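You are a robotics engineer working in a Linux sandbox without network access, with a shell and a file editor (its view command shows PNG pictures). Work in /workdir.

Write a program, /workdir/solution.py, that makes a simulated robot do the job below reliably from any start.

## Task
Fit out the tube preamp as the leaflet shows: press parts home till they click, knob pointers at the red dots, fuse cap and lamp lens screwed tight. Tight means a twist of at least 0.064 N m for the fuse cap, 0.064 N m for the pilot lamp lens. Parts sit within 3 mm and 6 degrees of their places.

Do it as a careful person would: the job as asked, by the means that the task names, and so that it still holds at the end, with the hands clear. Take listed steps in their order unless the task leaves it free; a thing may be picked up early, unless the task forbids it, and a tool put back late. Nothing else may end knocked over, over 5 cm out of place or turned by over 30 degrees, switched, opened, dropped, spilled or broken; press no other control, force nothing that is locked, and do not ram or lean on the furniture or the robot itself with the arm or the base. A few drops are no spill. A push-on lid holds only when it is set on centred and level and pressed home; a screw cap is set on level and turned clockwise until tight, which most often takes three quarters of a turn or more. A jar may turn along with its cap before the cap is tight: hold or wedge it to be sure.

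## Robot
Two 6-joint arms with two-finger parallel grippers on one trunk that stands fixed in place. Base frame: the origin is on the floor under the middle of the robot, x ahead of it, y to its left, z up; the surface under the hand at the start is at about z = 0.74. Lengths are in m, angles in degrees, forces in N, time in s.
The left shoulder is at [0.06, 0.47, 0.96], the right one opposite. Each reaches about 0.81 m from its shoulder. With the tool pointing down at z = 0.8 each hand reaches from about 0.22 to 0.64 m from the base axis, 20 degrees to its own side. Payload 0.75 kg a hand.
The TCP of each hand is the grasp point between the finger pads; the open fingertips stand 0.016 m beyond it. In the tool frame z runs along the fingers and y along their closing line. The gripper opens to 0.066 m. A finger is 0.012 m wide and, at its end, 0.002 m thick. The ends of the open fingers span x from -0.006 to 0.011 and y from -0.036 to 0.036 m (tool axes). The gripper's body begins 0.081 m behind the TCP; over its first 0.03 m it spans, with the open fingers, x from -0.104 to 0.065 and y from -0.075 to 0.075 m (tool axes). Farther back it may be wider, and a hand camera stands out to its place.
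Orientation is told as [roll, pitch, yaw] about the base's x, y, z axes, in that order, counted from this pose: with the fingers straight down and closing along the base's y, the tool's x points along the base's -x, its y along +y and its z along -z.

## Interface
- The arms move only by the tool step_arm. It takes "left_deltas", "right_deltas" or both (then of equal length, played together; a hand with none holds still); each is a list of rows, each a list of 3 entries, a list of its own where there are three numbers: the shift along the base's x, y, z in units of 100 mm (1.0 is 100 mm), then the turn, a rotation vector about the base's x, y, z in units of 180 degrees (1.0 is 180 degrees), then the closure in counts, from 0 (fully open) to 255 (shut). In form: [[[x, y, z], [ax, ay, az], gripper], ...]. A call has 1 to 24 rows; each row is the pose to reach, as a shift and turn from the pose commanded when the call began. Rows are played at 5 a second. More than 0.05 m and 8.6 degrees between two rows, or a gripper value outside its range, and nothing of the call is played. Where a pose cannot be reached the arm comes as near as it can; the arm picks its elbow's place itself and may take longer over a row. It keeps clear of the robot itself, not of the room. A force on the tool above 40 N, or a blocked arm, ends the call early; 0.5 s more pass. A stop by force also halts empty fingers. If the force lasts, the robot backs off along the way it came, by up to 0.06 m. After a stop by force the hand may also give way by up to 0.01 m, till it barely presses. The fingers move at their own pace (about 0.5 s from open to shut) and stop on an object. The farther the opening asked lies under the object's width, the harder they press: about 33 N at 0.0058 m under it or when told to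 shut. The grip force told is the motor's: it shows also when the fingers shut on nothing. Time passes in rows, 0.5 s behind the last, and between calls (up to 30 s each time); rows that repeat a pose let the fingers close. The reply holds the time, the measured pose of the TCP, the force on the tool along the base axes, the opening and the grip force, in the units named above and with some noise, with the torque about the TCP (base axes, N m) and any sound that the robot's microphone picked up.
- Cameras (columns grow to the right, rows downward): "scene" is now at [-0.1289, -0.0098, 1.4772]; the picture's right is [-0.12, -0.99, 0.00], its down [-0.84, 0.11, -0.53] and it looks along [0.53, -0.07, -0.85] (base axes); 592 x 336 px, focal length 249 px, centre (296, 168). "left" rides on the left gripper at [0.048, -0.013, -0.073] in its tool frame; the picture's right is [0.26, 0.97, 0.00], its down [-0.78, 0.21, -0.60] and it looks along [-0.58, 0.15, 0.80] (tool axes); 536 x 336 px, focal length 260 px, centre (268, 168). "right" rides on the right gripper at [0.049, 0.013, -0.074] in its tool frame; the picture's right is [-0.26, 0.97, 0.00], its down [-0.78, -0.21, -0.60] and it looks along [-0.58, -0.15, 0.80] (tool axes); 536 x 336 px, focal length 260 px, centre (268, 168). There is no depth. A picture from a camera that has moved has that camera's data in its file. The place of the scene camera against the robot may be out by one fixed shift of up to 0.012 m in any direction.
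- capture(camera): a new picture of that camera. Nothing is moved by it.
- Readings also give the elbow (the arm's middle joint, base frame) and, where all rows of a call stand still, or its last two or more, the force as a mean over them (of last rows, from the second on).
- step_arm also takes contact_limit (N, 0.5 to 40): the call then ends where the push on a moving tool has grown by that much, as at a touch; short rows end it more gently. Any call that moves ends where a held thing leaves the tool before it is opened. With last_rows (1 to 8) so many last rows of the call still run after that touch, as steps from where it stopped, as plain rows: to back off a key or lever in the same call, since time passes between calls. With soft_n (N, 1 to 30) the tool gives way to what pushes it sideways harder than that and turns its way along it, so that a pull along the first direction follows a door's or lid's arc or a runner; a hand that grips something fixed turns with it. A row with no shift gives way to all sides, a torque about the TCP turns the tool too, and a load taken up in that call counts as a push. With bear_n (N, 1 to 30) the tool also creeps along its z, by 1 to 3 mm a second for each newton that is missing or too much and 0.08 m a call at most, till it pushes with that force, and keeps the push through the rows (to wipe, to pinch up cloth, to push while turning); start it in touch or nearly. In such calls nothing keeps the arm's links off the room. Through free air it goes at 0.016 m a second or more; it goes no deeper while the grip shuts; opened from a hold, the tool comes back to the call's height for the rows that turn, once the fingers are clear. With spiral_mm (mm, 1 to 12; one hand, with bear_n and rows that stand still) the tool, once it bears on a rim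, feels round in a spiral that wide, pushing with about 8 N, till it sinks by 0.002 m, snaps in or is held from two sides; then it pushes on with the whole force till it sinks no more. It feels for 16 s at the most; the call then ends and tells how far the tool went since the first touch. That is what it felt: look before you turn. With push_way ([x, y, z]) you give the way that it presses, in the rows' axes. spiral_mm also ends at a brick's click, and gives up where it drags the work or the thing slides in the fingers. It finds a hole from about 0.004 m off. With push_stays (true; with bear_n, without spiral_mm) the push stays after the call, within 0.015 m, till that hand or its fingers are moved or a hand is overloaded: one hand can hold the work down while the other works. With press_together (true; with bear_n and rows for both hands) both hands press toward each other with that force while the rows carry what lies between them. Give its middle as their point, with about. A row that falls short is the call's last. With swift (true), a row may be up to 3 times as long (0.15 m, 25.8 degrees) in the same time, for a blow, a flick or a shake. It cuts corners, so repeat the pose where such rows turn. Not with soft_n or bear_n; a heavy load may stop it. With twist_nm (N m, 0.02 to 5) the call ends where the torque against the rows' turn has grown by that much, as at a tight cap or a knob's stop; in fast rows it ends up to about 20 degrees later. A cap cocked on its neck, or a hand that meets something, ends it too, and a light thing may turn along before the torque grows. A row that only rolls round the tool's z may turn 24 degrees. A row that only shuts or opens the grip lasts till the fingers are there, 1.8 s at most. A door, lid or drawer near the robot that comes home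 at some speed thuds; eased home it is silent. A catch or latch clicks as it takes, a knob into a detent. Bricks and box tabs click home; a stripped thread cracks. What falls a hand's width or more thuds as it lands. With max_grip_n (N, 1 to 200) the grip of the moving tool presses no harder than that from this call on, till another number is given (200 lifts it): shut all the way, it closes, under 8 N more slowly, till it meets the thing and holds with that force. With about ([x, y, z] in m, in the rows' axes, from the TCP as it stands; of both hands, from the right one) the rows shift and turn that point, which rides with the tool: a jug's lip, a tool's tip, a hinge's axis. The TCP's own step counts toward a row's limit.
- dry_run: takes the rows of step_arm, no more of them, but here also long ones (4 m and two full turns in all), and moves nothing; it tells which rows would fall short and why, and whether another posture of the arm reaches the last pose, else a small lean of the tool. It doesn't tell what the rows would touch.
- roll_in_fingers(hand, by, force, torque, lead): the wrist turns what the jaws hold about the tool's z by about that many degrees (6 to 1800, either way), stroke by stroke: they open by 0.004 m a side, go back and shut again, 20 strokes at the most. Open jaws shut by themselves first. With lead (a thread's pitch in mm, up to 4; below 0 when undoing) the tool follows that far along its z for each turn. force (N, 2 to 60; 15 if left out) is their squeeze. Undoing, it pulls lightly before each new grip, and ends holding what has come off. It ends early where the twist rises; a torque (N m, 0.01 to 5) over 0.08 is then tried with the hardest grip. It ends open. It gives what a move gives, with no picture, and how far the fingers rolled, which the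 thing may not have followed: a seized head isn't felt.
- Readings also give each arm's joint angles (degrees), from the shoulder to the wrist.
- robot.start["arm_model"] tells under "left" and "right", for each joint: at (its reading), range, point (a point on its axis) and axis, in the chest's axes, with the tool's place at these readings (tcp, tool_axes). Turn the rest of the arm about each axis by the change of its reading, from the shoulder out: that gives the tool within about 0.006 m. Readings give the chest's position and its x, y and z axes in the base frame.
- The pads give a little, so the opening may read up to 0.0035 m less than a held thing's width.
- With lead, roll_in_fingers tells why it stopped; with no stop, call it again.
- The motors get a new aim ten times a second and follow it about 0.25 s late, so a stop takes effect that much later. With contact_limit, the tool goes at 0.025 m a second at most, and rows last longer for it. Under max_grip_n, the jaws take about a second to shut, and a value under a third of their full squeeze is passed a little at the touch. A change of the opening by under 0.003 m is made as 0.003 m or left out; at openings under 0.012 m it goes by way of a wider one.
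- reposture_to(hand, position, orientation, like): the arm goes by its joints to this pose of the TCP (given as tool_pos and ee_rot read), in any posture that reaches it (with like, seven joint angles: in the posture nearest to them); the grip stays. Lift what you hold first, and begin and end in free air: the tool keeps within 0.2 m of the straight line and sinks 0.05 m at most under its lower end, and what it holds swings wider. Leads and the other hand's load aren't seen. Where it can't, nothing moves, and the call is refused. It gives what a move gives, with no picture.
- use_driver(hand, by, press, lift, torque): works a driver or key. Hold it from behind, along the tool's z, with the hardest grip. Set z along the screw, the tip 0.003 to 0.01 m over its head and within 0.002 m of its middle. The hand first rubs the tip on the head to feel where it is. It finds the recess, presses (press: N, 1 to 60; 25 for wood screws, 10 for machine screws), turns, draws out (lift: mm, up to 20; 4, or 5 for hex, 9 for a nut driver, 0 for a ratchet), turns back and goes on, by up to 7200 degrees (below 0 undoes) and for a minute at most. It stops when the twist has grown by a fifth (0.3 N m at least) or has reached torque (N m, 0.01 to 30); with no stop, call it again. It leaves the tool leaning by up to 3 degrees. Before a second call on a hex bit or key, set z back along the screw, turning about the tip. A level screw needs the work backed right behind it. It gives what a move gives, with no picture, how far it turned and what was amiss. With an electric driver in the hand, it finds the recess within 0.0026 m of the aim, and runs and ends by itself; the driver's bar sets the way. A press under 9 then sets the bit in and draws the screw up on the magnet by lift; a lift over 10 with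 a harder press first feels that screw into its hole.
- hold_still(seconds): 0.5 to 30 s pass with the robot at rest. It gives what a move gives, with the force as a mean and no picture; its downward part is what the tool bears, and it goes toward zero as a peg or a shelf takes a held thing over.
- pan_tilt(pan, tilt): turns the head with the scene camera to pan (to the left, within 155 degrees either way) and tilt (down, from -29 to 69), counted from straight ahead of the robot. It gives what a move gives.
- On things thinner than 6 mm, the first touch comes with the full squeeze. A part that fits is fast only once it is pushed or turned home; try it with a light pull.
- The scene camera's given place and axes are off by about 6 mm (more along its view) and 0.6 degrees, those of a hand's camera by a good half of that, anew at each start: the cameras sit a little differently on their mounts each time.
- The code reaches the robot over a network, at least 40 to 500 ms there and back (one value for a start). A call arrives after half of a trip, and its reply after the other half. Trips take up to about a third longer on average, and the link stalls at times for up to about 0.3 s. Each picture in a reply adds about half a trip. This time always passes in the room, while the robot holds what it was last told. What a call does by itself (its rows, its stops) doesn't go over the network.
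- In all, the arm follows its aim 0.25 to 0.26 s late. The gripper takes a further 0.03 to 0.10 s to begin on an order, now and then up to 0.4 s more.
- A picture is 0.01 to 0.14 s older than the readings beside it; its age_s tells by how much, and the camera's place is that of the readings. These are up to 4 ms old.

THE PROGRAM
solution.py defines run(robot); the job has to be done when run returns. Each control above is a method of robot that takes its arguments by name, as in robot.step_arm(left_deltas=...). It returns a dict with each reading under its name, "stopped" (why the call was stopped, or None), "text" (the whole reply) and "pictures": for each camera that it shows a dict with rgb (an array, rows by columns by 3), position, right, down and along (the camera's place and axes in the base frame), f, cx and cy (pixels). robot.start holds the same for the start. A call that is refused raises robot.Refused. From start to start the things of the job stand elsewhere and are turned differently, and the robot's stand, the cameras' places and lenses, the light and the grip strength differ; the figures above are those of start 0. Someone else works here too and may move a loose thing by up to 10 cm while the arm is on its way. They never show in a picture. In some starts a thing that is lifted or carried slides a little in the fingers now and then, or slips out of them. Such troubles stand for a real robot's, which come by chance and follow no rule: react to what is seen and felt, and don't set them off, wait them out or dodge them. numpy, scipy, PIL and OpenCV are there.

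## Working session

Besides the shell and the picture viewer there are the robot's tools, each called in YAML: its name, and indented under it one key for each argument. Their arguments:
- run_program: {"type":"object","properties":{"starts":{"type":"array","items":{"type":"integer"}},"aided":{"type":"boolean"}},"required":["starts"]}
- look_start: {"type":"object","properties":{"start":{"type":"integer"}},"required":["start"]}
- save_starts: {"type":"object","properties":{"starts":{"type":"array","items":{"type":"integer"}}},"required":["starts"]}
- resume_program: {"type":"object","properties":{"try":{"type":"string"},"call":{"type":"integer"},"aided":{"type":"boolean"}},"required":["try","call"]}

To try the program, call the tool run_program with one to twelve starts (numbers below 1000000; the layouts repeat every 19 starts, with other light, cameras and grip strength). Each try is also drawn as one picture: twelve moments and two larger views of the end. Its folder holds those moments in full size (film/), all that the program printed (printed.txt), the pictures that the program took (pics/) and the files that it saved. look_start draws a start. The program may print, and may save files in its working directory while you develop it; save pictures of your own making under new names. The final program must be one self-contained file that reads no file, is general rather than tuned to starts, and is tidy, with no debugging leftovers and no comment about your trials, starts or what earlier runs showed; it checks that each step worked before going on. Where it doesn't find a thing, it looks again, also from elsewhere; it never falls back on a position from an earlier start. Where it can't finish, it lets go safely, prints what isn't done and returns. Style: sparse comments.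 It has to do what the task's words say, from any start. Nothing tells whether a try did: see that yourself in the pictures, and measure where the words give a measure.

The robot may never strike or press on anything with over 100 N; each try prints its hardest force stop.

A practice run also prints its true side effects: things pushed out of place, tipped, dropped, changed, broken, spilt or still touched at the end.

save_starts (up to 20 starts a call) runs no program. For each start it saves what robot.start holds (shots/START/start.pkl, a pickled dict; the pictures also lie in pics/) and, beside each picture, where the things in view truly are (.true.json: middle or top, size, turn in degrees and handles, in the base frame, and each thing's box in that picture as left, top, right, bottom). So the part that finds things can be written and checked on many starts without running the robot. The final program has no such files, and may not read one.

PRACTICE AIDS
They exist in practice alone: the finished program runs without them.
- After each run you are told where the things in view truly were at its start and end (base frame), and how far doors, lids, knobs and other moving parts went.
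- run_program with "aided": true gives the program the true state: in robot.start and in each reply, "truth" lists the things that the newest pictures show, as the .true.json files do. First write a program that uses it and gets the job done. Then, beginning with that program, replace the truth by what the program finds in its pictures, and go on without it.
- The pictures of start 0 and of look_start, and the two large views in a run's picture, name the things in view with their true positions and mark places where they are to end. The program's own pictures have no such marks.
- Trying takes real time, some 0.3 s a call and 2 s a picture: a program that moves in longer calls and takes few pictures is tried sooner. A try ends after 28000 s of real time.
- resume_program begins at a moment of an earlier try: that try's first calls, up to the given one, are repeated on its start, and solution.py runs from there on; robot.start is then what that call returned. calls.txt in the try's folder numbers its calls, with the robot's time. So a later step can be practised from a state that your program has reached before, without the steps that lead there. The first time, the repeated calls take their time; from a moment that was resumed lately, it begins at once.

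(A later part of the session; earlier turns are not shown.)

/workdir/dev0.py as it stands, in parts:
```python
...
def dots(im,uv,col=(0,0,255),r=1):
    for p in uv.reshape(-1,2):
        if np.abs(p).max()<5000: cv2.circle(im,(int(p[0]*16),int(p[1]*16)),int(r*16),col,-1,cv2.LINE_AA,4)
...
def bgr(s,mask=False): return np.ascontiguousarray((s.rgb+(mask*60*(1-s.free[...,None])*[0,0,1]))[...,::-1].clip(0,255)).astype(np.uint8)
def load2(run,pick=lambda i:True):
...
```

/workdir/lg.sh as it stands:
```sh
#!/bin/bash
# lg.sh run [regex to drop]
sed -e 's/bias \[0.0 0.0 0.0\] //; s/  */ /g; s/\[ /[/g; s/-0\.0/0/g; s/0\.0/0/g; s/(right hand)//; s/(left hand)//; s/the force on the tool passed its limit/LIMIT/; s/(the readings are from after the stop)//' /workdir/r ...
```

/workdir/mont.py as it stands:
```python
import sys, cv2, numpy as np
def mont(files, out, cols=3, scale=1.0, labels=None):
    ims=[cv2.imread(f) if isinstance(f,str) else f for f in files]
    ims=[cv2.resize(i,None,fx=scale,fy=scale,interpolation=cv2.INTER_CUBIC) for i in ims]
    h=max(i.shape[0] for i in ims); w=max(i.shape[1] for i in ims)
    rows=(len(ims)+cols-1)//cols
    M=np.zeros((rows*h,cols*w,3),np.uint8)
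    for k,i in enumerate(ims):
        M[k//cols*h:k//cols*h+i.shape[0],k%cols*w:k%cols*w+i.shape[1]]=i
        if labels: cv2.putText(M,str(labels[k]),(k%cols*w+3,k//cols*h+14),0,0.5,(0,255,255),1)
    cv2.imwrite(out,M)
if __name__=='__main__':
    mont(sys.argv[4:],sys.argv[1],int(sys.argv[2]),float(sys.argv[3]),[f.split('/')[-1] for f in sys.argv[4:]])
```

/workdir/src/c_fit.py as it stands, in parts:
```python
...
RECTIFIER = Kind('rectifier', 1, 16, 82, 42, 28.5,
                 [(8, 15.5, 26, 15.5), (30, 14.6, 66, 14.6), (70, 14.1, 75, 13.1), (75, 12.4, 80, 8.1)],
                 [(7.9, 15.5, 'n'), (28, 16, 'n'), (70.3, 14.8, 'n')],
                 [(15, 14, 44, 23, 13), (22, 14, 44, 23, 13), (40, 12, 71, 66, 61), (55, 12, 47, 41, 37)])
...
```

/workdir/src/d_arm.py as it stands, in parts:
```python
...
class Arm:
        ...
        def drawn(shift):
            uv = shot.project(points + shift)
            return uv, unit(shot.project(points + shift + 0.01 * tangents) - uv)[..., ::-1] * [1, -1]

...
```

run_program:
  starts: [1,4,21,22,24,25,26,27,28,29,30,31]
  aided: true

```text
start 1: the program ran to its end; ended at 1544 s after 794 calls; force stops 0; side effects: none; picture: runs/020_start1/film.png
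truly, at the start (base frame, m): preamp chassis middle [0.525, 0.053, 0.808], turned -90.0 degrees; small vacuum tube middle [0.487, 0.354, 0.788], turned -90.0 degrees; tube shield middle [0.674, -0.162, 0.783], turned -90.0 degrees; small vacuum tube middle [0.486, 0.289, 0.788], turned -90.0 degrees; tube shield middle [0.674, -0.222, 0.783], turned -90.0 degrees; small vacuum tube middle [0.547, 0.353, 0.788], turned -90.0 degrees; tube shield middle [0.612, -0.162, 0.783], turned -90.0 degrees; small vacuum tube middle [0.546, 0.288, 0.788], turned -90.0 degrees; tube shield middle [0.612, -0.222, 0.783], turned -90.0 degrees; input transformer middle [0.617, 0.358, 0.788], turned -90.0 degrees; input transformer middle [0.616, 0.283, 0.788], turned -90.0 degrees; large rectifier tube middle [0.679, 0.321, 0.8], turned -90.0 degrees; gain knob middle [0.539, -0.162, 0.761], turned -90.0 degrees; level knob middle [0.539, -0.222, 0.761], turned -90.0 degrees; gain knob middle [0.474, -0.161, 0.761], turned -90.0 degrees; level knob middle [0.474, -0.221, 0.761], turned -90.0 degrees
truly, at the end (base frame, m): preamp chassis middle [0.526, 0.054, 0.808], turned -90.0 degrees; tube shield middle [0.529, 0.182, 0.834], turned -54.0 degrees; tube shield middle [0.528, 0.132, 0.834], turned -38.0 degrees; tube shield middle [0.528, 0.082, 0.834], turned -73.0 degrees; tube shield middle [0.528, 0.032, 0.834], turned -52.0 degrees; input transformer middle [0.588, 0.104, 0.833], turned -91.0 degrees; input transformer middle [0.588, 0.169, 0.833], turned -90.0 degrees; large rectifier tube middle [0.588, 0.032, 0.844], turned -93.0 degrees; gain knob middle [0.464, 0.074, 0.814], turned -92.0 degrees; level knob middle [0.464, 0.024, 0.814], turned -91.0 degrees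; gain knob middle [0.465, 0.182, 0.814], turned -89.0 degrees; level knob middle [0.464, 0.132, 0.814], turned -90.0 degrees; fuse cap middle [0.467, -0.077, 0.826], turned -66.0 degrees; tube preamp work board middle [0.571, 0.054, 0.753], turned -90.0 degrees
POWER: the lamp lens does not go in
GAIN 2: the gain knob does not go in
end at 1544 s

start 4: the program ran to its end; ended at 1469 s after 833 calls; force stops 5, the hardest at 40 N; side effects: none; picture: runs/020_start4/film.png
truly, at the start (base frame, m): preamp chassis middle [0.525, 0.057, 0.808], turned -87.0 degrees; ceramic fuse middle [0.491, -0.28, 0.768], turned -87.0 degrees; small vacuum tube middle [0.471, 0.355, 0.788], turned -87.0 degrees; tube shield middle [0.685, -0.151, 0.783], turned -87.0 degrees; small vacuum tube middle [0.474, 0.29, 0.788], turned -87.0 degrees; tube shield middle [0.688, -0.211, 0.783], turned -87.0 degrees; small vacuum tube middle [0.531, 0.357, 0.788], turned -87.0 degrees; tube shield middle [0.623, -0.154, 0.783], turned -87.0 degrees; small vacuum tube middle [0.534, 0.292, 0.788], turned -87.0 degrees; tube shield middle [0.626, -0.214, 0.783], turned -87.0 degrees; input transformer middle [0.6, 0.366, 0.788], turned -87.0 degrees; input transformer middle [0.604, 0.291, 0.788], turned -87.0 degrees; large rectifier tube middle [0.665, 0.332, 0.8], turned -87.0 degrees; gain knob middle [0.55, -0.157, 0.761], turned -87.0 degrees; level knob middle [0.553, -0.217, 0.761], turned -87.0 degrees; gain knob middle [0.485, -0.16, 0.761], turned -87.0 degrees
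truly, at the end (base frame, m): preamp chassis middle [0.525, 0.057, 0.808], turned -87.0 degrees; tube shield middle [0.521, 0.185, 0.834], turned -45.0 degrees; tube shield middle [0.524, 0.135, 0.834], turned -29.0 degrees; tube shield middle [0.526, 0.085, 0.834], turned -71.0 degrees; tube shield middle [0.528, 0.035, 0.834], turned -51.0 degrees; input transformer middle [0.585, 0.11, 0.833], turned -90.0 degrees; input transformer middle [0.582, 0.175, 0.833], turned -87.0 degrees; large rectifier tube middle [0.588, 0.038, 0.844], turned -87.0 degrees; gain knob middle [0.462, 0.074, 0.814], turned -87.0 degrees; level knob middle [0.465, 0.024, 0.814], turned -87.0 degrees; gain knob middle [0.457, 0.182, 0.814], turned -87.0 degrees; level knob middle [0.46, 0.132, 0.814], turned -86.0 degrees; fuse cap middle [0.473, -0.076, 0.826], turned -63.0 degrees; pilot lamp lens middle [0.471, -0.028, 0.815], turned -55.0 degrees; tube preamp work board middle [0.57, 0.059, 0.753], turned -87.0 degrees
POWER: the lamp lens does not go in
end at 1469 s

start 21: the program ran to its end; ended at 1600 s after 730 calls; force stops 0; side effects: none; picture: runs/020_start21/film.png
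truly, at the start (base frame, m): preamp chassis middle [0.529, 0.05, 0.808], turned -90.0 degrees; small vacuum tube middle [0.489, 0.35, 0.788], turned -90.0 degrees; tube shield middle [0.679, -0.165, 0.783], turned -90.0 degrees; small vacuum tube middle [0.489, 0.285, 0.788], turned -90.0 degrees; tube shield middle [0.679, -0.225, 0.783], turned -90.0 degrees; small vacuum tube middle [0.549, 0.35, 0.788], turned -90.0 degrees; tube shield middle [0.617, -0.165, 0.783], turned -90.0 degrees; small vacuum tube middle [0.549, 0.285, 0.788], turned -90.0 degrees; tube shield middle [0.617, -0.225, 0.783], turned -90.0 degrees; input transformer middle [0.619, 0.355, 0.788], turned -90.0 degrees; input transformer middle [0.619, 0.28, 0.788], turned -90.0 degrees; large rectifier tube middle [0.682, 0.318, 0.8], turned -90.0 degrees; gain knob middle [0.544, -0.165, 0.761], turned -90.0 degrees; level knob middle [0.544, -0.225, 0.761], turned -90.0 degrees; gain knob middle [0.479, -0.165, 0.761], turned -90.0 degrees; level knob middle [0.479, -0.225, 0.761], turned -90.0 degrees
truly, at the end (base frame, m): preamp chassis middle [0.529, 0.05, 0.808], turned -90.0 degrees; tube shield middle [0.531, 0.178, 0.834], turned -57.0 degrees; tube shield middle [0.531, 0.128, 0.834], turned -30.0 degrees; tube shield middle [0.531, 0.078, 0.834], turned -66.0 degrees; tube shield middle [0.531, 0.028, 0.834], turned -55.0 degrees; input transformer middle [0.591, 0.1, 0.833], turned -90.0 degrees; input transformer middle [0.591, 0.165, 0.833], turned -91.0 degrees; large rectifier tube middle [0.591, 0.028, 0.844], turned -89.0 degrees; gain knob middle [0.467, 0.07, 0.814], turned -90.0 degrees; level knob middle [0.467, 0.02, 0.814], turned -90.0 degrees; gain knob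 middle [0.467, 0.178, 0.814], turned -90.0 degrees; level knob middle [0.467, 0.128, 0.814], turned -88.0 degrees; fuse cap middle [0.471, -0.081, 0.826], turned -65.0 degrees; pilot lamp lens middle [0.471, -0.033, 0.815], turned -64.0 degrees; tube preamp work board middle [0.574, 0.05, 0.753], turned -90.0 degrees
RECTIFIER: a rectifier is no longer where it was
RECTIFIER: a rectifier is no longer where it was
RECTIFIER: a rectifier is no longer where it was
RECTIFIER: a rectifier is no longer where it was
RECTIFIER: a rectifier is no longer where it was
end at 1600 s

start 22: the program ran to its end; ended at 1639 s after 767 calls; force stops 0; side effects: none; picture: runs/020_start22/film.png
truly, at the start (base frame, m): preamp chassis middle [0.539, 0.056, 0.808], turned -88.0 degrees; small vacuum tube middle [0.489, 0.354, 0.788], turned -88.0 degrees; tube shield middle [0.697, -0.153, 0.783], turned -88.0 degrees; small vacuum tube middle [0.491, 0.289, 0.788], turned -88.0 degrees; tube shield middle [0.699, -0.213, 0.783], turned -88.0 degrees; small vacuum tube middle [0.549, 0.357, 0.788], turned -88.0 degrees; tube shield middle [0.635, -0.156, 0.783], turned -88.0 degrees; small vacuum tube middle [0.551, 0.292, 0.788], turned -88.0 degrees; tube shield middle [0.637, -0.216, 0.783], turned -88.0 degrees; input transformer middle [0.618, 0.364, 0.788], turned -88.0 degrees; input transformer middle [0.621, 0.289, 0.788], turned -88.0 degrees; large rectifier tube middle [0.683, 0.329, 0.8], turned -88.0 degrees; gain knob middle [0.562, -0.158, 0.761], turned -88.0 degrees; level knob middle [0.564, -0.218, 0.761], turned -88.0 degrees; gain knob middle [0.497, -0.161, 0.761], turned -88.0 degrees; level knob middle [0.499, -0.221, 0.761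], turned -88.0 degrees
truly, at the end (base frame, m): preamp chassis middle [0.539, 0.056, 0.808], turned -88.0 degrees; tube shield middle [0.537, 0.184, 0.834], turned -54.0 degrees; tube shield middle [0.539, 0.134, 0.834], turned -25.0 degrees; tube shield middle [0.54, 0.084, 0.834], turned -70.0 degrees; tube shield middle [0.542, 0.034, 0.834], turned -43.0 degrees; input transformer middle [0.6, 0.108, 0.833], turned -88.0 degrees; input transformer middle [0.597, 0.173, 0.833], turned -87.0 degrees; large rectifier tube middle [0.683, 0.329, 0.8], turned -88.0 degrees; gain knob middle [0.477, 0.074, 0.814], turned -87.0 degrees; level knob middle [0.478, 0.024, 0.814], turned -87.0 degrees; gain knob middle [0.473, 0.182, 0.814], turned -87.0 degrees; level knob middle [0.475, 0.132, 0.814], turned -87.0 degrees; fuse cap middle [0.486, -0.077, 0.826], turned -65.0 degrees; pilot lamp lens middle [0.484, -0.029, 0.815], turned -62.0 degrees; tube preamp work board middle [0.584, 0.058, 0.753], turned -88.0 degrees
RECTIFIER: a rectifier is no longer where it was
RECTIFIER: a rectifier is no longer where it was
RECTIFIER: a rectifier is no longer where it was
RECTIFIER: a rectifier is no longer where it was
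RECTIFIER: a rectifier is no longer where it was
RECTIFIER: a rectifier is no longer where it was
RECTIFIER: a rectifier is no longer where it was
RECTIFIER: a rectifier is no longer where it was
RECTIFIER: a rectifier is no longer where it was
RECTIFIER: a rectifier is no longer where it was
RECTIFIER: a rectifier is no longer where it was
RECTIFIER: a rectifier is no longer where it was
GAVE UP no rectifier could be fitted at RECTIFIER
LEVEL 1: a level knob is no longer where it was
end at 1639 s

start 24: the program ran to its end; ended at 1229 s after 685 calls; force stops 0; side effects: none; picture: runs/020_start24/film.png
truly, at the start (base frame, m): preamp chassis middle [0.529, 0.05, 0.808], turned -90.0 degrees; small vacuum tube middle [0.489, 0.35, 0.788], turned -90.0 degrees; tube shield middle [0.679, -0.165, 0.783], turned -90.0 degrees; small vacuum tube middle [0.489, 0.285, 0.788], turned -90.0 degrees; tube shield middle [0.679, -0.225, 0.783], turned -90.0 degrees; small vacuum tube middle [0.549, 0.35, 0.788], turned -90.0 degrees; tube shield middle [0.617, -0.165, 0.783], turned -90.0 degrees; small vacuum tube middle [0.549, 0.285, 0.788], turned -90.0 degrees; tube shield middle [0.617, -0.225, 0.783], turned -90.0 degrees; input transformer middle [0.619, 0.355, 0.788], turned -90.0 degrees; input transformer middle [0.619, 0.28, 0.788], turned -90.0 degrees; large rectifier tube middle [0.682, 0.318, 0.8], turned -90.0 degrees; gain knob middle [0.544, -0.165, 0.761], turned -90.0 degrees; level knob middle [0.544, -0.225, 0.761], turned -90.0 degrees; gain knob middle [0.479, -0.165, 0.761], turned -90.0 degrees; level knob middle [0.479, -0.225, 0.761], turned -90.0 degrees
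truly, at the end (base frame, m): preamp chassis middle [0.53, 0.051, 0.808], turned -90.0 degrees; tube shield middle [0.532, 0.179, 0.834], turned -58.0 degrees; tube shield middle [0.532, 0.129, 0.834], turned -21.0 degrees; tube shield middle [0.532, 0.079, 0.834], turned -72.0 degrees; tube shield middle [0.532, 0.029, 0.834], turned -68.0 degrees; input transformer middle [0.592, 0.101, 0.833], turned -92.0 degrees; input transformer middle [0.592, 0.166, 0.833], turned -90.0 degrees; large rectifier tube middle [0.592, 0.029, 0.844], turned -90.0 degrees; gain knob middle [0.468, 0.071, 0.814], turned -92.0 degrees; level knob middle [0.468, 0.021, 0.814], turned -91.0 degrees; gain knob middle [0.468, 0.179, 0.814], turned -92.0 degrees; level knob middle [0.468, 0.129, 0.814], turned -91.0 degrees; fuse cap middle [0.472, -0.08, 0.826], turned -66.0 degrees; tube preamp work board middle [0.575, 0.05, 0.753], turned -90.0 degrees
end at 1228 s

start 25: the program ran to its end; ended at 1244 s after 694 calls; force stops 0; side effects: none; picture: runs/020_start25/film.png
truly, at the start (base frame, m): preamp chassis middle [0.529, 0.05, 0.808], turned -90.0 degrees; small vacuum tube middle [0.489, 0.35, 0.788], turned -90.0 degrees; tube shield middle [0.679, -0.165, 0.783], turned -90.0 degrees; small vacuum tube middle [0.489, 0.285, 0.788], turned -90.0 degrees; tube shield middle [0.679, -0.225, 0.783], turned -90.0 degrees; small vacuum tube middle [0.549, 0.35, 0.788], turned -90.0 degrees; tube shield middle [0.617, -0.165, 0.783], turned -90.0 degrees; small vacuum tube middle [0.549, 0.285, 0.788], turned -90.0 degrees; tube shield middle [0.617, -0.225, 0.783], turned -90.0 degrees; input transformer middle [0.619, 0.355, 0.788], turned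 -90.0 degrees; input transformer middle [0.619, 0.28, 0.788], turned -90.0 degrees; large rectifier tube middle [0.682, 0.318, 0.8], turned -90.0 degrees; gain knob middle [0.544, -0.165, 0.761], turned -90.0 degrees; level knob middle [0.544, -0.225, 0.761], turned -90.0 degrees; gain knob middle [0.479, -0.165, 0.761], turned -90.0 degrees; level knob middle [0.479, -0.225, 0.761], turned -90.0 degrees
truly, at the end (base frame, m): preamp chassis middle [0.53, 0.051, 0.808], turned -90.0 degrees; tube shield middle [0.532, 0.178, 0.834], turned -63.0 degrees; tube shield middle [0.532, 0.128, 0.834], turned -44.0 degrees; tube shield middle [0.532, 0.078, 0.834], turned -70.0 degrees; tube shield middle [0.532, 0.028, 0.834], turned -53.0 degrees; input transformer middle [0.592, 0.1, 0.833], turned -89.0 degrees; input transformer middle [0.592, 0.165, 0.833], turned -89.0 degrees; large rectifier tube middle [0.592, 0.028, 0.844], turned -90.0 degrees; gain knob middle [0.468, 0.071, 0.814], turned -89.0 degrees; level knob middle [0.468, 0.021, 0.814], turned -91.0 degrees; gain knob middle [0.468, 0.179, 0.814], turned -90.0 degrees; level knob middle [0.468, 0.129, 0.814], turned -91.0 degrees; fuse cap middle [0.471, -0.08, 0.826], turned -65.0 degrees; tube preamp work board middle [0.575, 0.05, 0.753], turned -90.0 degrees
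RECTIFIER: a rectifier is no longer where it was
LEVEL 2: a level knob is no longer where it was
end at 1244 s

start 26: the program ran to its end; ended at 1646 s after 731 calls; force stops 0; side effects: none; picture: runs/020_start26/film.png
truly, at the start (base frame, m): preamp chassis middle [0.529, 0.05, 0.808], turned -90.0 degrees; small vacuum tube middle [0.489, 0.35, 0.788], turned -90.0 degrees; tube shield middle [0.679, -0.165, 0.783], turned -90.0 degrees; small vacuum tube middle [0.489, 0.285, 0.788], turned -90.0 degrees; tube shield middle [0.679, -0.225, 0.783], turned -90.0 degrees; small vacuum tube middle [0.549, 0.35, 0.788], turned -90.0 degrees; tube shield middle [0.617, -0.165, 0.783], turned -90.0 degrees; small vacuum tube middle [0.549, 0.285, 0.788], turned -90.0 degrees; tube shield middle [0.617, -0.225, 0.783], turned -90.0 degrees; input transformer middle [0.619, 0.355, 0.788], turned -90.0 degrees; input transformer middle [0.619, 0.28, 0.788], turned -90.0 degrees; large rectifier tube middle [0.682, 0.318, 0.8], turned -90.0 degrees; gain knob middle [0.544, -0.165, 0.761], turned -90.0 degrees; level knob middle [0.544, -0.225, 0.761], turned -90.0 degrees; gain knob middle [0.479, -0.165, 0.761], turned -90.0 degrees; level knob middle [0.479, -0.225, 0.761], turned -90.0 degrees
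truly, at the end (base frame, m): preamp chassis middle [0.529, 0.05, 0.808], turned -90.0 degrees; tube shield middle [0.532, 0.178, 0.834], turned -55.0 degrees; tube shield middle [0.532, 0.128, 0.834], turned -26.0 degrees; tube shield middle [0.531, 0.078, 0.834], turned -68.0 degrees; tube shield middle [0.531, 0.028, 0.834], turned -53.0 degrees; input transformer middle [0.591, 0.1, 0.833], turned -90.0 degrees; input transformer middle [0.592, 0.165, 0.833], turned -90.0 degrees; large rectifier tube middle [0.591, 0.028, 0.844], turned -94.0 degrees; gain knob middle [0.467, 0.07, 0.814], turned -90.0 degrees; level knob middle [0.467, 0.02, 0.814], turned -90.0 degrees; gain knob middle [0.468, 0.178, 0.814], turned -91.0 degrees; level knob middle [0.468, 0.128, 0.814], turned -89.0 degrees; fuse cap middle [0.471, -0.081, 0.826], turned -65.0 degrees; pilot lamp lens middle [0.471, -0.033, 0.815], turned -101.0 degrees; tube preamp work board middle [0.574, 0.05, 0.753], turned -90.0 degrees
RECTIFIER: a rectifier is no longer where it was
RECTIFIER: a rectifier is no longer where it was
RECTIFIER: a rectifier is no longer where it was
RECTIFIER: a rectifier is no longer where it was
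RECTIFIER: a rectifier is no longer where it was
RECTIFIER: the arm met something on its way
end at 1646 s

start 27: the program ran to its end; ended at 1353 s after 708 calls; force stops 0; side effects: none; picture: runs/020_start27/film.png
truly, at the start (base frame, m): preamp chassis middle [0.515, 0.029, 0.808], turned -90.0 degrees; small vacuum tube middle [0.476, 0.329, 0.788], turned -90.0 degrees; tube shield middle [0.665, -0.187, 0.783], turned -90.0 degrees; small vacuum tube middle [0.476, 0.264, 0.788], turned -90.0 degrees; tube shield middle [0.664, -0.247, 0.783], turned -90.0 degrees; small vacuum tube middle [0.536, 0.329, 0.788], turned -90.0 degrees; tube shield middle [0.603, -0.187, 0.783], turned -90.0 degrees; small vacuum tube middle [0.536, 0.264, 0.788], turned -90.0 degrees; tube shield middle [0.602, -0.247, 0.783], turned -90.0 degrees; input transformer middle [0.606, 0.333, 0.788], turned -90.0 degrees; input transformer middle [0.606, 0.258, 0.788], turned -90.0 degrees; large rectifier tube middle [0.669, 0.296, 0.8], turned -90.0 degrees; gain knob middle [0.53, -0.186, 0.761], turned -90.0 degrees; level knob middle [0.529, -0.246, 0.761], turned -90.0 degrees; gain knob middle [0.465, -0.186, 0.761], turned -90.0 degrees; level knob middle [0.464, -0.246, 0.761], turned -90.0 degrees
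truly, at the end (base frame, m): preamp chassis middle [0.516, 0.029, 0.808], turned -90.0 degrees; tube shield middle [0.665, -0.187, 0.783], turned -90.0 degrees; tube shield middle [0.665, -0.247, 0.783], turned -90.0 degrees; small vacuum tube middle [0.518, 0.107, 0.832], turned -118.0 degrees; tube shield middle [0.518, 0.057, 0.834], turned -79.0 degrees; small vacuum tube middle [0.518, 0.157, 0.832], turned -115.0 degrees; tube shield middle [0.518, 0.007, 0.834], turned -63.0 degrees; input transformer middle [0.578, 0.079, 0.833], turned -90.0 degrees; input transformer middle [0.578, 0.144, 0.833], turned -90.0 degrees; large rectifier tube middle [0.67, 0.296, 0.8], turned -90.0 degrees; gain knob middle [0.454, 0.049, 0.814], turned -90.0 degrees; level knob middle [0.454, -0.001, 0.814], turned -89.0 degrees; gain knob middle [0.454, 0.157, 0.814], turned -87.0 degrees; level knob middle [0.454, 0.107, 0.814], turned -91.0 degrees; fuse cap middle [0.457, -0.102, 0.826], turned -80.0 degrees; pilot lamp lens middle [0.458, -0.054, 0.815], turned -56.0 degrees
RECTIFIER: a rectifier is no longer where it was
RECTIFIER: a rectifier is no longer where it was
RECTIFIER: a rectifier is no longer where it was
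RECTIFIER: a rectifier is no longer where it was
RECTIFIER: a rectifier is no longer where it was
RECTIFIER: a rectifier is no longer where it was
RECTIFIER: a rectifier is no longer where it was
RECTIFIER: a rectifier is no longer where it was
RECTIFIER: a rectifier is no longer where it was
RECTIFIER: a rectifier is no longer where it was
RECTIFIER: a rectifier is no longer where it was
RECTIFIER: a rectifier is no longer where it was
GAVE UP no rectifier could be fitted at RECTIFIER
GAVE UP a tube shield stands where no hand can take it
GAVE UP a tube shield stands where no hand can take it
end at 1353 s

start 28: the program ran to its end; ended at 1479 s after 668 calls; force stops 0; side effects: none; picture: runs/020_start28/film.png
truly, at the start (base frame, m): preamp chassis middle [0.528, 0.061, 0.808], turned -92.0 degrees; small vacuum tube middle [0.499, 0.363, 0.788], turned -92.0 degrees; tube shield middle [0.67, -0.159, 0.783], turned -92.0 degrees; small vacuum tube middle [0.497, 0.298, 0.788], turned -92.0 degrees; tube shield middle [0.667, -0.219, 0.783], turned -92.0 degrees; small vacuum tube middle [0.559, 0.36, 0.788], turned -92.0 degrees; tube shield middle [0.608, -0.157, 0.783], turned -92.0 degrees; small vacuum tube middle [0.556, 0.295, 0.788], turned -92.0 degrees; tube shield middle [0.605, -0.217, 0.783], turned -92.0 degrees; input transformer middle [0.629, 0.363, 0.788], turned -92.0 degrees; input transformer middle [0.626, 0.288, 0.788], turned -92.0 degrees; large rectifier tube middle [0.691, 0.323, 0.8], turned -92.0 degrees; gain knob middle [0.535, -0.154, 0.761], turned -92.0 degrees; level knob middle [0.532, -0.214, 0.761], turned -92.0 degrees; gain knob middle [0.47, -0.152, 0.761], turned -92.0 degrees; level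 knob middle [0.467, -0.212, 0.761], turned -92.0 degrees
truly, at the end (base frame, m): preamp chassis middle [0.528, 0.062, 0.808], turned -92.0 degrees; tube shield middle [0.535, 0.189, 0.834], turned -59.0 degrees; tube shield middle [0.533, 0.139, 0.834], turned -14.0 degrees; tube shield middle [0.531, 0.089, 0.834], turned -64.0 degrees; tube shield middle [0.529, 0.039, 0.834], turned -50.0 degrees; input transformer middle [0.592, 0.109, 0.833], turned -93.0 degrees; input transformer middle [0.594, 0.174, 0.833], turned -90.0 degrees; large rectifier tube middle [0.589, 0.037, 0.844], turned -92.0 degrees; gain knob middle [0.467, 0.084, 0.814], turned -91.0 degrees; level knob middle [0.465, 0.034, 0.814], turned -91.0 degrees; gain knob middle [0.471, 0.192, 0.814], turned -92.0 degrees; level knob middle [0.469, 0.142, 0.814], turned -91.0 degrees; fuse cap middle [0.465, -0.067, 0.826], turned -75.0 degrees; pilot lamp lens middle [0.467, -0.019, 0.815], turned -61.0 degrees; tube preamp work board middle [0.573, 0.06, 0.753], turned -92.0 degrees
GAIN 1: a gain knob is no longer where it was
end at 1478 s

start 29: the program ran to its end; ended at 1182 s after 649 calls; force stops 0; side effects: none; picture: runs/020_start29/film.png
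truly, at the start (base frame, m): preamp chassis middle [0.533, 0.064, 0.808], turned -92.0 degrees; small vacuum tube middle [0.503, 0.365, 0.788], turned -92.0 degrees; tube shield middle [0.676, -0.156, 0.783], turned -92.0 degrees; small vacuum tube middle [0.501, 0.3, 0.788], turned -92.0 degrees; tube shield middle [0.675, -0.216, 0.783], turned -92.0 degrees; small vacuum tube middle [0.563, 0.363, 0.788], turned -92.0 degrees; tube shield middle [0.615, -0.154, 0.783], turned -92.0 degrees; small vacuum tube middle [0.561, 0.298, 0.788], turned -92.0 degrees; tube shield middle [0.613, -0.214, 0.783], turned -92.0 degrees; input transformer middle [0.633, 0.366, 0.788], turned -92.0 degrees; input transformer middle [0.631, 0.291, 0.788], turned -92.0 degrees; large rectifier tube middle [0.695, 0.327, 0.8], turned -92.0 degrees; gain knob middle [0.542, -0.151, 0.761], turned -92.0 degrees; level knob middle [0.54, -0.211, 0.761], turned -92.0 degrees; gain knob middle [0.477, -0.149, 0.761], turned -92.0 degrees; level knob middle [0.475, -0.209, 0.761], turned -92.0 degrees
truly, at the end (base frame, m): preamp chassis middle [0.535, 0.065, 0.808], turned -92.0 degrees; tube shield middle [0.541, 0.193, 0.834], turned -67.0 degrees; tube shield middle [0.539, 0.143, 0.834], turned -34.0 degrees; tube shield middle [0.537, 0.093, 0.834], turned -66.0 degrees; tube shield middle [0.536, 0.043, 0.834], turned -81.0 degrees; input transformer middle [0.598, 0.113, 0.833], turned -92.0 degrees; input transformer middle [0.6, 0.178, 0.833], turned -92.0 degrees; large rectifier tube middle [0.596, 0.041, 0.844], turned -92.0 degrees; gain knob middle [0.473, 0.087, 0.814], turned -90.0 degrees; level knob middle [0.472, 0.037, 0.814], turned -91.0 degrees; gain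 knob middle [0.477, 0.195, 0.814], turned -91.0 degrees; level knob middle [0.475, 0.145, 0.814], turned -93.0 degrees; fuse cap middle [0.472, -0.064, 0.826], turned -64.0 degrees; tube preamp work board middle [0.579, 0.063, 0.753], turned -92.0 degrees
end at 1182 s

start 30: the program ran to its end; ended at 1401 s after 687 calls; force stops 0; side effects: none; picture: runs/020_start30/film.png
truly, at the start (base frame, m): preamp chassis middle [0.529, 0.05, 0.808], turned -90.0 degrees; small vacuum tube middle [0.489, 0.35, 0.788], turned -90.0 degrees; tube shield middle [0.679, -0.165, 0.783], turned -90.0 degrees; small vacuum tube middle [0.489, 0.285, 0.788], turned -90.0 degrees; tube shield middle [0.679, -0.225, 0.783], turned -90.0 degrees; small vacuum tube middle [0.549, 0.35, 0.788], turned -90.0 degrees; tube shield middle [0.617, -0.165, 0.783], turned -90.0 degrees; small vacuum tube middle [0.549, 0.285, 0.788], turned -90.0 degrees; tube shield middle [0.617, -0.225, 0.783], turned -90.0 degrees; input transformer middle [0.619, 0.355, 0.788], turned -90.0 degrees; input transformer middle [0.619, 0.28, 0.788], turned -90.0 degrees; large rectifier tube middle [0.682, 0.318, 0.8], turned -90.0 degrees; gain knob middle [0.544, -0.165, 0.761], turned -90.0 degrees; level knob middle [0.544, -0.225, 0.761], turned -90.0 degrees; gain knob middle [0.479, -0.165, 0.761], turned -90.0 degrees; level knob middle [0.479, -0.225, 0.761], turned -90.0 degrees
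truly, at the end (base frame, m): preamp chassis middle [0.53, 0.05, 0.808], turned -90.0 degrees; tube shield middle [0.532, 0.178, 0.834], turned -51.0 degrees; tube shield middle [0.532, 0.128, 0.834], turned -29.0 degrees; tube shield middle [0.532, 0.078, 0.834], turned -64.0 degrees; tube shield middle [0.532, 0.028, 0.834], turned -69.0 degrees; input transformer middle [0.592, 0.1, 0.833], turned -91.0 degrees; input transformer middle [0.592, 0.165, 0.833], turned -86.0 degrees; large rectifier tube middle [0.592, 0.028, 0.844], turned -90.0 degrees; gain knob middle [0.468, 0.071, 0.814], turned -90.0 degrees; level knob middle [0.468, 0.021, 0.814], turned -90.0 degrees; gain knob middle [0.468, 0.179, 0.814], turned -90.0 degrees; level knob middle [0.468, 0.129, 0.814], turned -89.0 degrees; fuse cap middle [0.472, -0.08, 0.826], turned -66.0 degrees; pilot lamp lens middle [0.472, -0.032, 0.815], turned -63.0 degrees; tube preamp work board middle [0.575, 0.05, 0.753], turned -90.0 degrees
end at 1401 s

start 31: the program ran to its end; ended at 1192 s after 631 calls; force stops 0; side effects: none; picture: runs/020_start31/film.png
truly, at the start (base frame, m): preamp chassis middle [0.529, 0.06, 0.808], turned -92.0 degrees; small vacuum tube middle [0.5, 0.361, 0.788], turned -92.0 degrees; tube shield middle [0.671, -0.16, 0.783], turned -92.0 degrees; small vacuum tube middle [0.497, 0.296, 0.788], turned -92.0 degrees; tube shield middle [0.669, -0.22, 0.783], turned -92.0 degrees; small vacuum tube middle [0.56, 0.359, 0.788], turned -92.0 degrees; tube shield middle [0.609, -0.158, 0.783], turned -92.0 degrees; small vacuum tube middle [0.557, 0.294, 0.788], turned -92.0 degrees; tube shield middle [0.607, -0.218, 0.783], turned -92.0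 degrees; input transformer middle [0.63, 0.361, 0.788], turned -92.0 degrees; input transformer middle [0.627, 0.286, 0.788], turned -92.0 degrees; large rectifier tube middle [0.691, 0.322, 0.8], turned -92.0 degrees; gain knob middle [0.536, -0.156, 0.761], turned -92.0 degrees; level knob middle [0.534, -0.216, 0.761], turned -92.0 degrees; gain knob middle [0.471, -0.153, 0.761], turned -92.0 degrees; level knob middle [0.469, -0.213, 0.761], turned -92.0 degrees
truly, at the end (base frame, m): preamp chassis middle [0.529, 0.06, 0.808], turned -92.0 degrees; tube shield middle [0.536, 0.188, 0.834], turned -59.0 degrees; tube shield middle [0.534, 0.138, 0.834], turned -24.0 degrees; tube shield middle [0.532, 0.088, 0.834], turned -66.0 degrees; tube shield middle [0.53, 0.038, 0.834], turned -49.0 degrees; input transformer middle [0.593, 0.108, 0.833], turned -92.0 degrees; input transformer middle [0.595, 0.172, 0.833], turned -91.0 degrees; large rectifier tube middle [0.59, 0.036, 0.844], turned -92.0 degrees; gain knob middle [0.468, 0.082, 0.814], turned -92.0 degrees; level knob middle [0.466, 0.032, 0.814], turned -91.0 degrees; gain knob middle [0.472, 0.19, 0.814], turned -90.0 degrees; level knob middle [0.47, 0.14, 0.814], turned -90.0 degrees; fuse cap middle [0.466, -0.069, 0.826], turned -62.0 degrees; pilot lamp lens middle [0.468, -0.021, 0.815], turned -62.0 degrees; tube preamp work board middle [0.574, 0.058, 0.753], turned -92.0 degrees
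end at 1192 s
```

```bash
cd /workdir; cp -r src src_020; for s in 1 4 21 22 24 25 26 27 28 29 30 31; do echo "== $s $(tail -1 runs/020_start$s/log.txt | awk '{print $NF}')"; ./lg.sh 020_start$s | grep -E "RECTIF.* locate" | head -7 | cut -d' ' -f3- | cut -c1-100; done
```

```text
== 1 3215
recti RECTIF:pre locate 0.39 0.75 [1.2 0.4 -0.3] yaw 0 | err [-2.8 1.4 -0.3] yaw 0 tilt 0
recti RECTIF:at locate 0.46 0.69 [0 -0.2 -0.3] yaw 0 | err [-2.8 1.1 -0.7] yaw 0 tilt 0
== 4 3032
recti RECTIF:pre locate 0.35 0.67 [-1.3 1.0 1.4] yaw 0 | err [-2.5 1.7 1.4] yaw -0 tilt 0
recti RECTIF:at locate 0.46 0.86 [-0.8 0.6 -0.9] yaw 0 | err [-3.3 2.3 0.5] yaw -0 tilt 0
== 21 2980
recti RECTIF:pre locate 00 0.69 [-1.5 0.6 2.4] yaw 0 | err [-0.5 0.6 2.4] yaw 0 tilt 0
recti RECTIF:pre locate 00 0.69 [-1.3 1.2 2.7] yaw 0 | err [-0.3 0.2 2.7] yaw 0 tilt 0
recti RECTIF:pre locate 00 0.69 [-1.4 1.3 2.6] yaw 0 | err [-0.4 0.3 2.6] yaw 0 tilt 0
recti RECTIF:pre locate 00 0.69 [-2.3 2.3 2.4] yaw 0 | err [-0.3 0.3 2.4] yaw 0 tilt 0
recti RECTIF:pre locate 00 0.75 [-1.1 1.3 2.3] yaw 0 | err [-0.1 0.3 2.3] yaw 0 tilt 0
recti RECTIF:pre locate 0.34 0.62 [2.5 0 0.6] yaw 0 | err [3.5 -2.0 0.6] yaw 0 tilt 0
recti RECTIF:at locate 0.49 0.67 [-1.4 1.1 -0.1] yaw 0 | err [2.1 -0.9 0.5] yaw 0 tilt 0
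== 22 3135
recti RECTIF:pre locate 00 0.69 [-1.4 1.9 1.2] yaw 0 | err [-1.8 2.1 1.2] yaw 0 tilt 0
recti RECTIF:pre locate 00 0.69 [-1.4 0.9 1.0] yaw 0 | err [-1.9 2.0 1.0] yaw 0 tilt 0
recti RECTIF:pre locate 00 0.75 [-1.4 0.9 1.1] yaw 0 | err [-1.8 2.0 1.1] yaw 0 tilt 0
recti RECTIF:pre locate 00 0.75 [-1.1 1.1 0.9] yaw 0 | err [-1.6 2.3 0.9] yaw 0 tilt 0
recti RECTIF:pre locate 00 0.80 [-1.3 1.0 0.9] yaw 0 | err [-1.8 2.2 0.9] yaw 0 tilt 0
recti RECTIF:pre locate 00 0.69 [-1.2 1.2 0.9] yaw 0 | err [-1.6 2.4 0.9] yaw 0 tilt 0
recti RECTIF:pre locate 00 0.71 [-1.3 1.0 1.0] yaw 0 | err [-1.8 2.2 1.0] yaw 0 tilt 0
== 24 2633
recti RECTIF:pre locate 0.42 0.75 [-1.7 1.0 0.5] yaw 0 | err [-0.7 1.0 0.5] yaw 0 tilt 0
recti RECTIF:at locate 0.42 0.73 [0 -0.2 0] yaw 0 | err [-0.8 0.7 0.4] yaw 0 tilt 0
== 25 2458
recti RECTIF:pre locate 0.43 0.67 [0.8 0.8 0.4] yaw 0 | err [-0.2 0.8 0.4] yaw 0 tilt 0
recti RECTIF:at locate 0.27 0.51 [13.5 -5.4 -0.3] yaw 0 | err [13.3 -4.6 0.1] yaw 0 tilt 0
recti RECTIF:pre locate 0.23 0.41 [3.6 -22.5 -1.2] yaw 0 
recti RECTIF:pre locate 0.42 0.65 [-1.4 0.8 1.5] yaw 0 | err [0.9 0.2 1.5] yaw 0 tilt 0
recti RECTIF:at locate 0.23 0.55 [-0.1 0.3 -0.1] yaw 0 | err [0.8 0.5 1.4] yaw 0 tilt 0
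== 26 3061
recti RECTIF:pre locate 0.45 0.83 [2.7 -0.5 1.1] yaw 0 | err [0.7 -0.5 1.1] yaw 0 tilt 0
recti RECTIF:at locate 0.18 0.64 [-0.2 0.2 0.1] yaw 0 | err [0.5 -0.3 1.2] yaw 0 tilt 0
recti RECTIF:pre locate 0.41 0.57 [22.5 -0.2 2.5] yaw 0 
recti RECTIF:pre locate 00 0.17 [0 0.9 -0.2] yaw 0 
recti RECTIF:pre locate 0.37 0.61 [-4.5 -0.2 -0.8] yaw 0 | err [8.6 -2.9 -0.8] yaw -1 tilt 0
recti RECTIF:at locate 0.49 0.63 [-7.1 2.4 0.3] yaw 0 | err [1.5 -0.5 -0.5] yaw -1 tilt 0
recti RECTIF:pre locate 00 0.57 [-1.4 0.7 1.7] yaw 0 | err [0.2 0.2 1.2] yaw -1 tilt 0
== 27 2630
recti RECTIF:pre locate 0.33 0.67 [-0.1 -0.3 -0.6] yaw 0 | err [-2.1 1.7 -0.6] yaw 0 tilt 0
recti RECTIF:at locate 0.18 0.58 [0.1 -0.2 -0.6] yaw 0 | err [-2.0 1.5 -1.2] yaw 0 tilt 0
recti RECTIF:pre locate 0.30 0.67 [-0.4 -0.3 -0.2] yaw 0 | err [-1.5 1.4 -0.2] yaw 0 tilt 0
recti RECTIF:at locate 0.17 0.66 [-0.8 0.2 -0.2] yaw 0 | err [-2.3 1.6 -0.5] yaw 0 tilt 0
recti RECTIF:pre locate 0.34 0.78 [-0.2 0 -0.4] yaw 0 | err [-1.7 1.4 -0.4] yaw 0 tilt 0
recti RECTIF:at locate 0.17 0.61 [-0.3 0.2 -0.3] yaw 0 | err [-2.1 1.6 -0.7] yaw 0 tilt 0
recti RECTIF:pre locate 0.34 0.67 [-0.3 -0.7 -0.6] yaw 0 | err [-2.0 1.7 -0.6] yaw 0 tilt 0
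== 28 2891
recti RECTIF:pre locate 0.38 0.80 [-1.3 1.8 2.0] yaw 0 | err [-1.0 1.3 2.0] yaw 0 tilt 0
recti RECTIF:at locate 0.51 0.83 [0 0.1 -0.3] yaw 0 | err [-1.1 1.3 1.7] yaw 0 tilt 0
== 29 2447
recti RECTIF:pre locate 0.41 0.74 [-1.5 1.6 2.7] yaw 0 | err [-0.2 1.1 2.7] yaw 0 tilt 0
recti RECTIF:at locate 0.47 0.80 [0.3 0 0.1] yaw 0 | err [0.1 1.1 2.8] yaw 0 tilt 0
== 30 2742
recti RECTIF:pre locate 0.43 0.67 [1.2 0 1.1] yaw 0 | err [-0.8 1.0 1.1] yaw 0 tilt 0
recti RECTIF:at locate 0.45 0.72 [0.5 -0.5 -1.1] yaw 0 | err [-0.3 0.4 0] yaw 0 tilt 0
== 31 2323
recti RECTIF:pre locate 0.34 0.61 [-0.5 1.3 0.8] yaw 0 | err [-0.2 1.8 0.8] yaw 0 tilt 0
recti RECTIF:at locate 0.44 0.65 [-0.9 0.5 -1.6] yaw 0 | err [-1.2 2.3 -0.8] yaw 0 tilt 0
recti RECTIF:at locate 0.43 0.71 [0.2 -0.2 -0.3] yaw 0 | err [-0.9 2.2 -1.1] yaw 0 tilt 0
```

View /workdir/runs/020_start29/film.png

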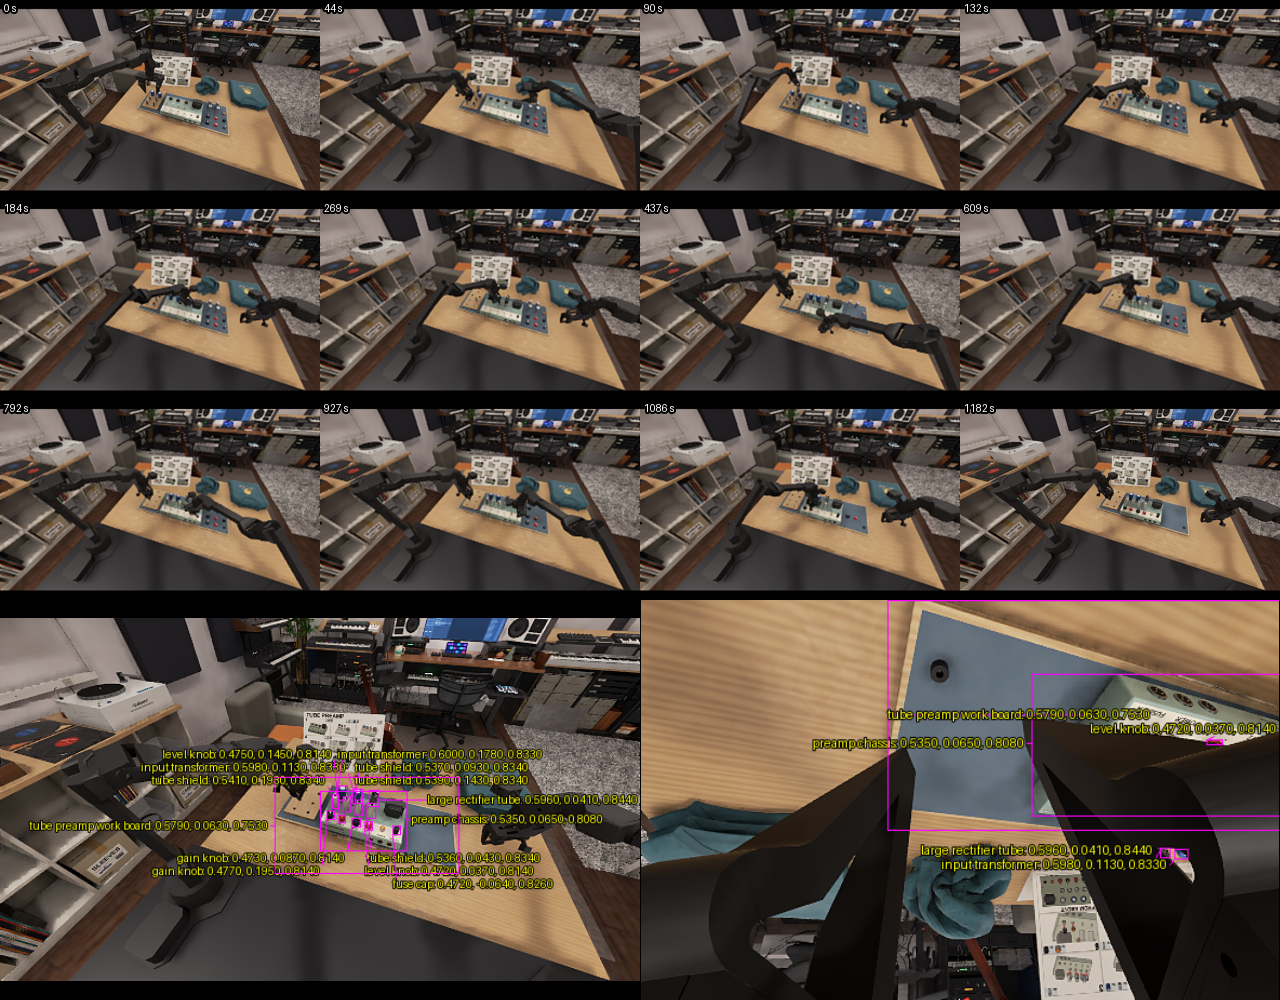

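```bash
cd /workdir && cat > t13.py <<'E'
from dev0 import *
ims=[]
for run,n in (('020_start22',1),('020_start27',2),('020_start25',3),('020_start26',3)):
    S=load2(run,lambda m:'RECT' in m['step'] and m['tag'] in('pre','at'))[:n]
    for s in S:
        im=bgr(s,True); T=[p[1] for p in s.parts if p[0]=='rectifier'][0]
        dots(im,RECTIFIER.shape.drawn(s,T[None])[1],r=.8)
        cv2.putText(im,'%s %d %s %.0f'%(run[-2:],s.k,s.tag,s.t),(5,20),0,.6,(0,255,255),2); ims.append(im)
while len(ims)%3: ims.append(0*ims[0])
cv2.imwrite('v/a.png',np.vstack([np.hstack(ims[i:i+3]) for i in range(0,len(ims),3)]))
E
python3 t13.py; ./lg.sh 020_start26 "stock found" 170| grep RECTIF | cut -d' ' -f2,4- | head -50
```

```text
78 RECTIF: wall 105
93 RECTIF:stock move left [147 271 5] h-40 t36 [58 -19 49] h-40 t36
107 RECTIF:pre locate 0.45 0.83 [2.7 -0.5 1.1] yaw 0 | err [0.7 -0.5 1.1] yaw 0 tilt 0
110 RECTIF:at locate 0.18 0.64 [-0.2 0.2 0.1] yaw 0 | err [0.5 -0.3 1.2] yaw 0 tilt 0
110 RECTIF:at PRINT RECTIFIER: a rectifier is no longer where it was
113 RECTIF: wall 169
129 RECTIF:stock relay left [164 265 6] h-10 t28 [-189 -49 -13] h-10 t28
142 RECTIF:pre locate 0.41 0.57 [22.5 -0.2 2.5] yaw 0 
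142 RECTIF: wall 216
142 RECTIF: relay left [186 266 8] h-20 t32 [-189 -49 -13] h-20 t32
149 RECTIF:pre locate 00 0.17 [0 0.9 -0.2] yaw 0 
149 RECTIF:pre PRINT RECTIFIER: a rectifier is no longer where it was
152 RECTIF: wall 231
167 RECTIF:stock move left [163 268 5] h-40 t36 [58 -19 49] h-40 t36
179 RECTIF:pre locate 0.37 0.61 [-4.5 -0.2 -0.8] yaw 0 | err [8.6 -2.9 -0.8] yaw -1 tilt 0
182 RECTIF:at locate 0.49 0.63 [-7.1 2.4 0.3] yaw 0 | err [1.5 -0.5 -0.5] yaw -1 tilt 0
182 RECTIF:at grasp error [8.6 -2.9 3.9]
185 RECTIF: wall 279
185 RECTIF: move left [151 271 5] h-40 t36 [58 -19 49] h-40 t36
189 RECTIF:pre locate 00 0.57 [-1.4 0.7 1.7] yaw 0 | err [0.2 0.2 1.2] yaw -1 tilt 0
189 RECTIF:pre PRINT RECTIFIER: a rectifier is no longer where it was
192 RECTIF: wall 288
208 RECTIF:stock move left [164 268 5] h-40 t36 [58 -19 49] h-40 t36
218 RECTIF:pre locate 0.29 0.65 [1.0 -0.2 -0.2] yaw 0 | err [14.6 -3.7 -0.2] yaw -3 tilt 0
222 RECTIF:at locate 0.35 0.40 [-3.0 -0.7 -0.6] yaw 0 | err [11.5 -4.4 -0.8] yaw -3 tilt 0
222 RECTIF:at PRINT RECTIFIER: a rectifier is no longer where it was
225 RECTIF: wall 341
241 RECTIF:stock move left [164 267 5] h-40 t36 [58 -19 49] h-40 t36
252 RECTIF:pre locate 0.17 0.44 [-1.9 -1.1 -0.4] yaw 0 | err [11.6 -4.8 -0.4] yaw -3 tilt 0
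252 RECTIF:pre PRINT RECTIFIER: a rectifier is no longer where it was
255 RECTIF: wall 382
282 RECTIF:stock >> stopped in row 14 : the arm was blocked;=
282 RECTIF:stock PRINT RECTIFIER: the arm met something on its way
286 RECTIF: wall 424
300 RECTIF:stock move left [148 272 5] h-40 t36 [58 -19 49] h-40 t36
312 RECTIF:pre locate 0.39 0.62 [1.4 -0.5 -1.6] yaw 0 | err [-0.6 0.5 -1.6] yaw -3 tilt 0
316 RECTIF:at locate 0.22 0.65 [0.1 0.2 0.1] yaw 0 | err [-0.5 0.7 -1.5] yaw -3 tilt 0
316 RECTIF:at grasp error [0.1 -0.1 -0.3]
318 RECTIF:shut width 28.1
318 RECTIF:shut load 0.83 moved [-0.4 -0.5 -0.9] tilt 1 yaw -0 | err [0.9 0.5 -1.0] yaw -3 tilt 0
326 RECTIF:high load 0.56 moved [0 0 0] tilt 0 yaw -0 | err [0.1 0.1 -0.8] yaw -4 tilt 1
326 RECTIF:down from [-3.0 1.2 18.2]
329 RECTIF:down lowered [0.8 0.3 2.0] tilt 0.3 F [-16.2 11.9 5.6]
329 RECTIF:down load 0.55 moved [0 0 0] tilt 0 yaw 0 | err [1.1 0.2 -1.2] yaw -4 tilt 1
329 RECTIF:down entered [1.2 0.1 -0.2] F [-16.2 11.9 5.6]
332 RECTIF:down push 8 [58.9 -17.9 48.6] [-5.6 4.7 16.5]
334 RECTIF:down >> heard: snap
334 RECTIF:down push 14 [58.2 -17.5 47.7] [3.2 -2.6 22.3]
336 RECTIF:after inspect 0.45 [1.2 -0.3 0] yaw 0 | err [1.2 -0.3 0] yaw -4 tilt 0
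340 RECTIF:after DONE
```

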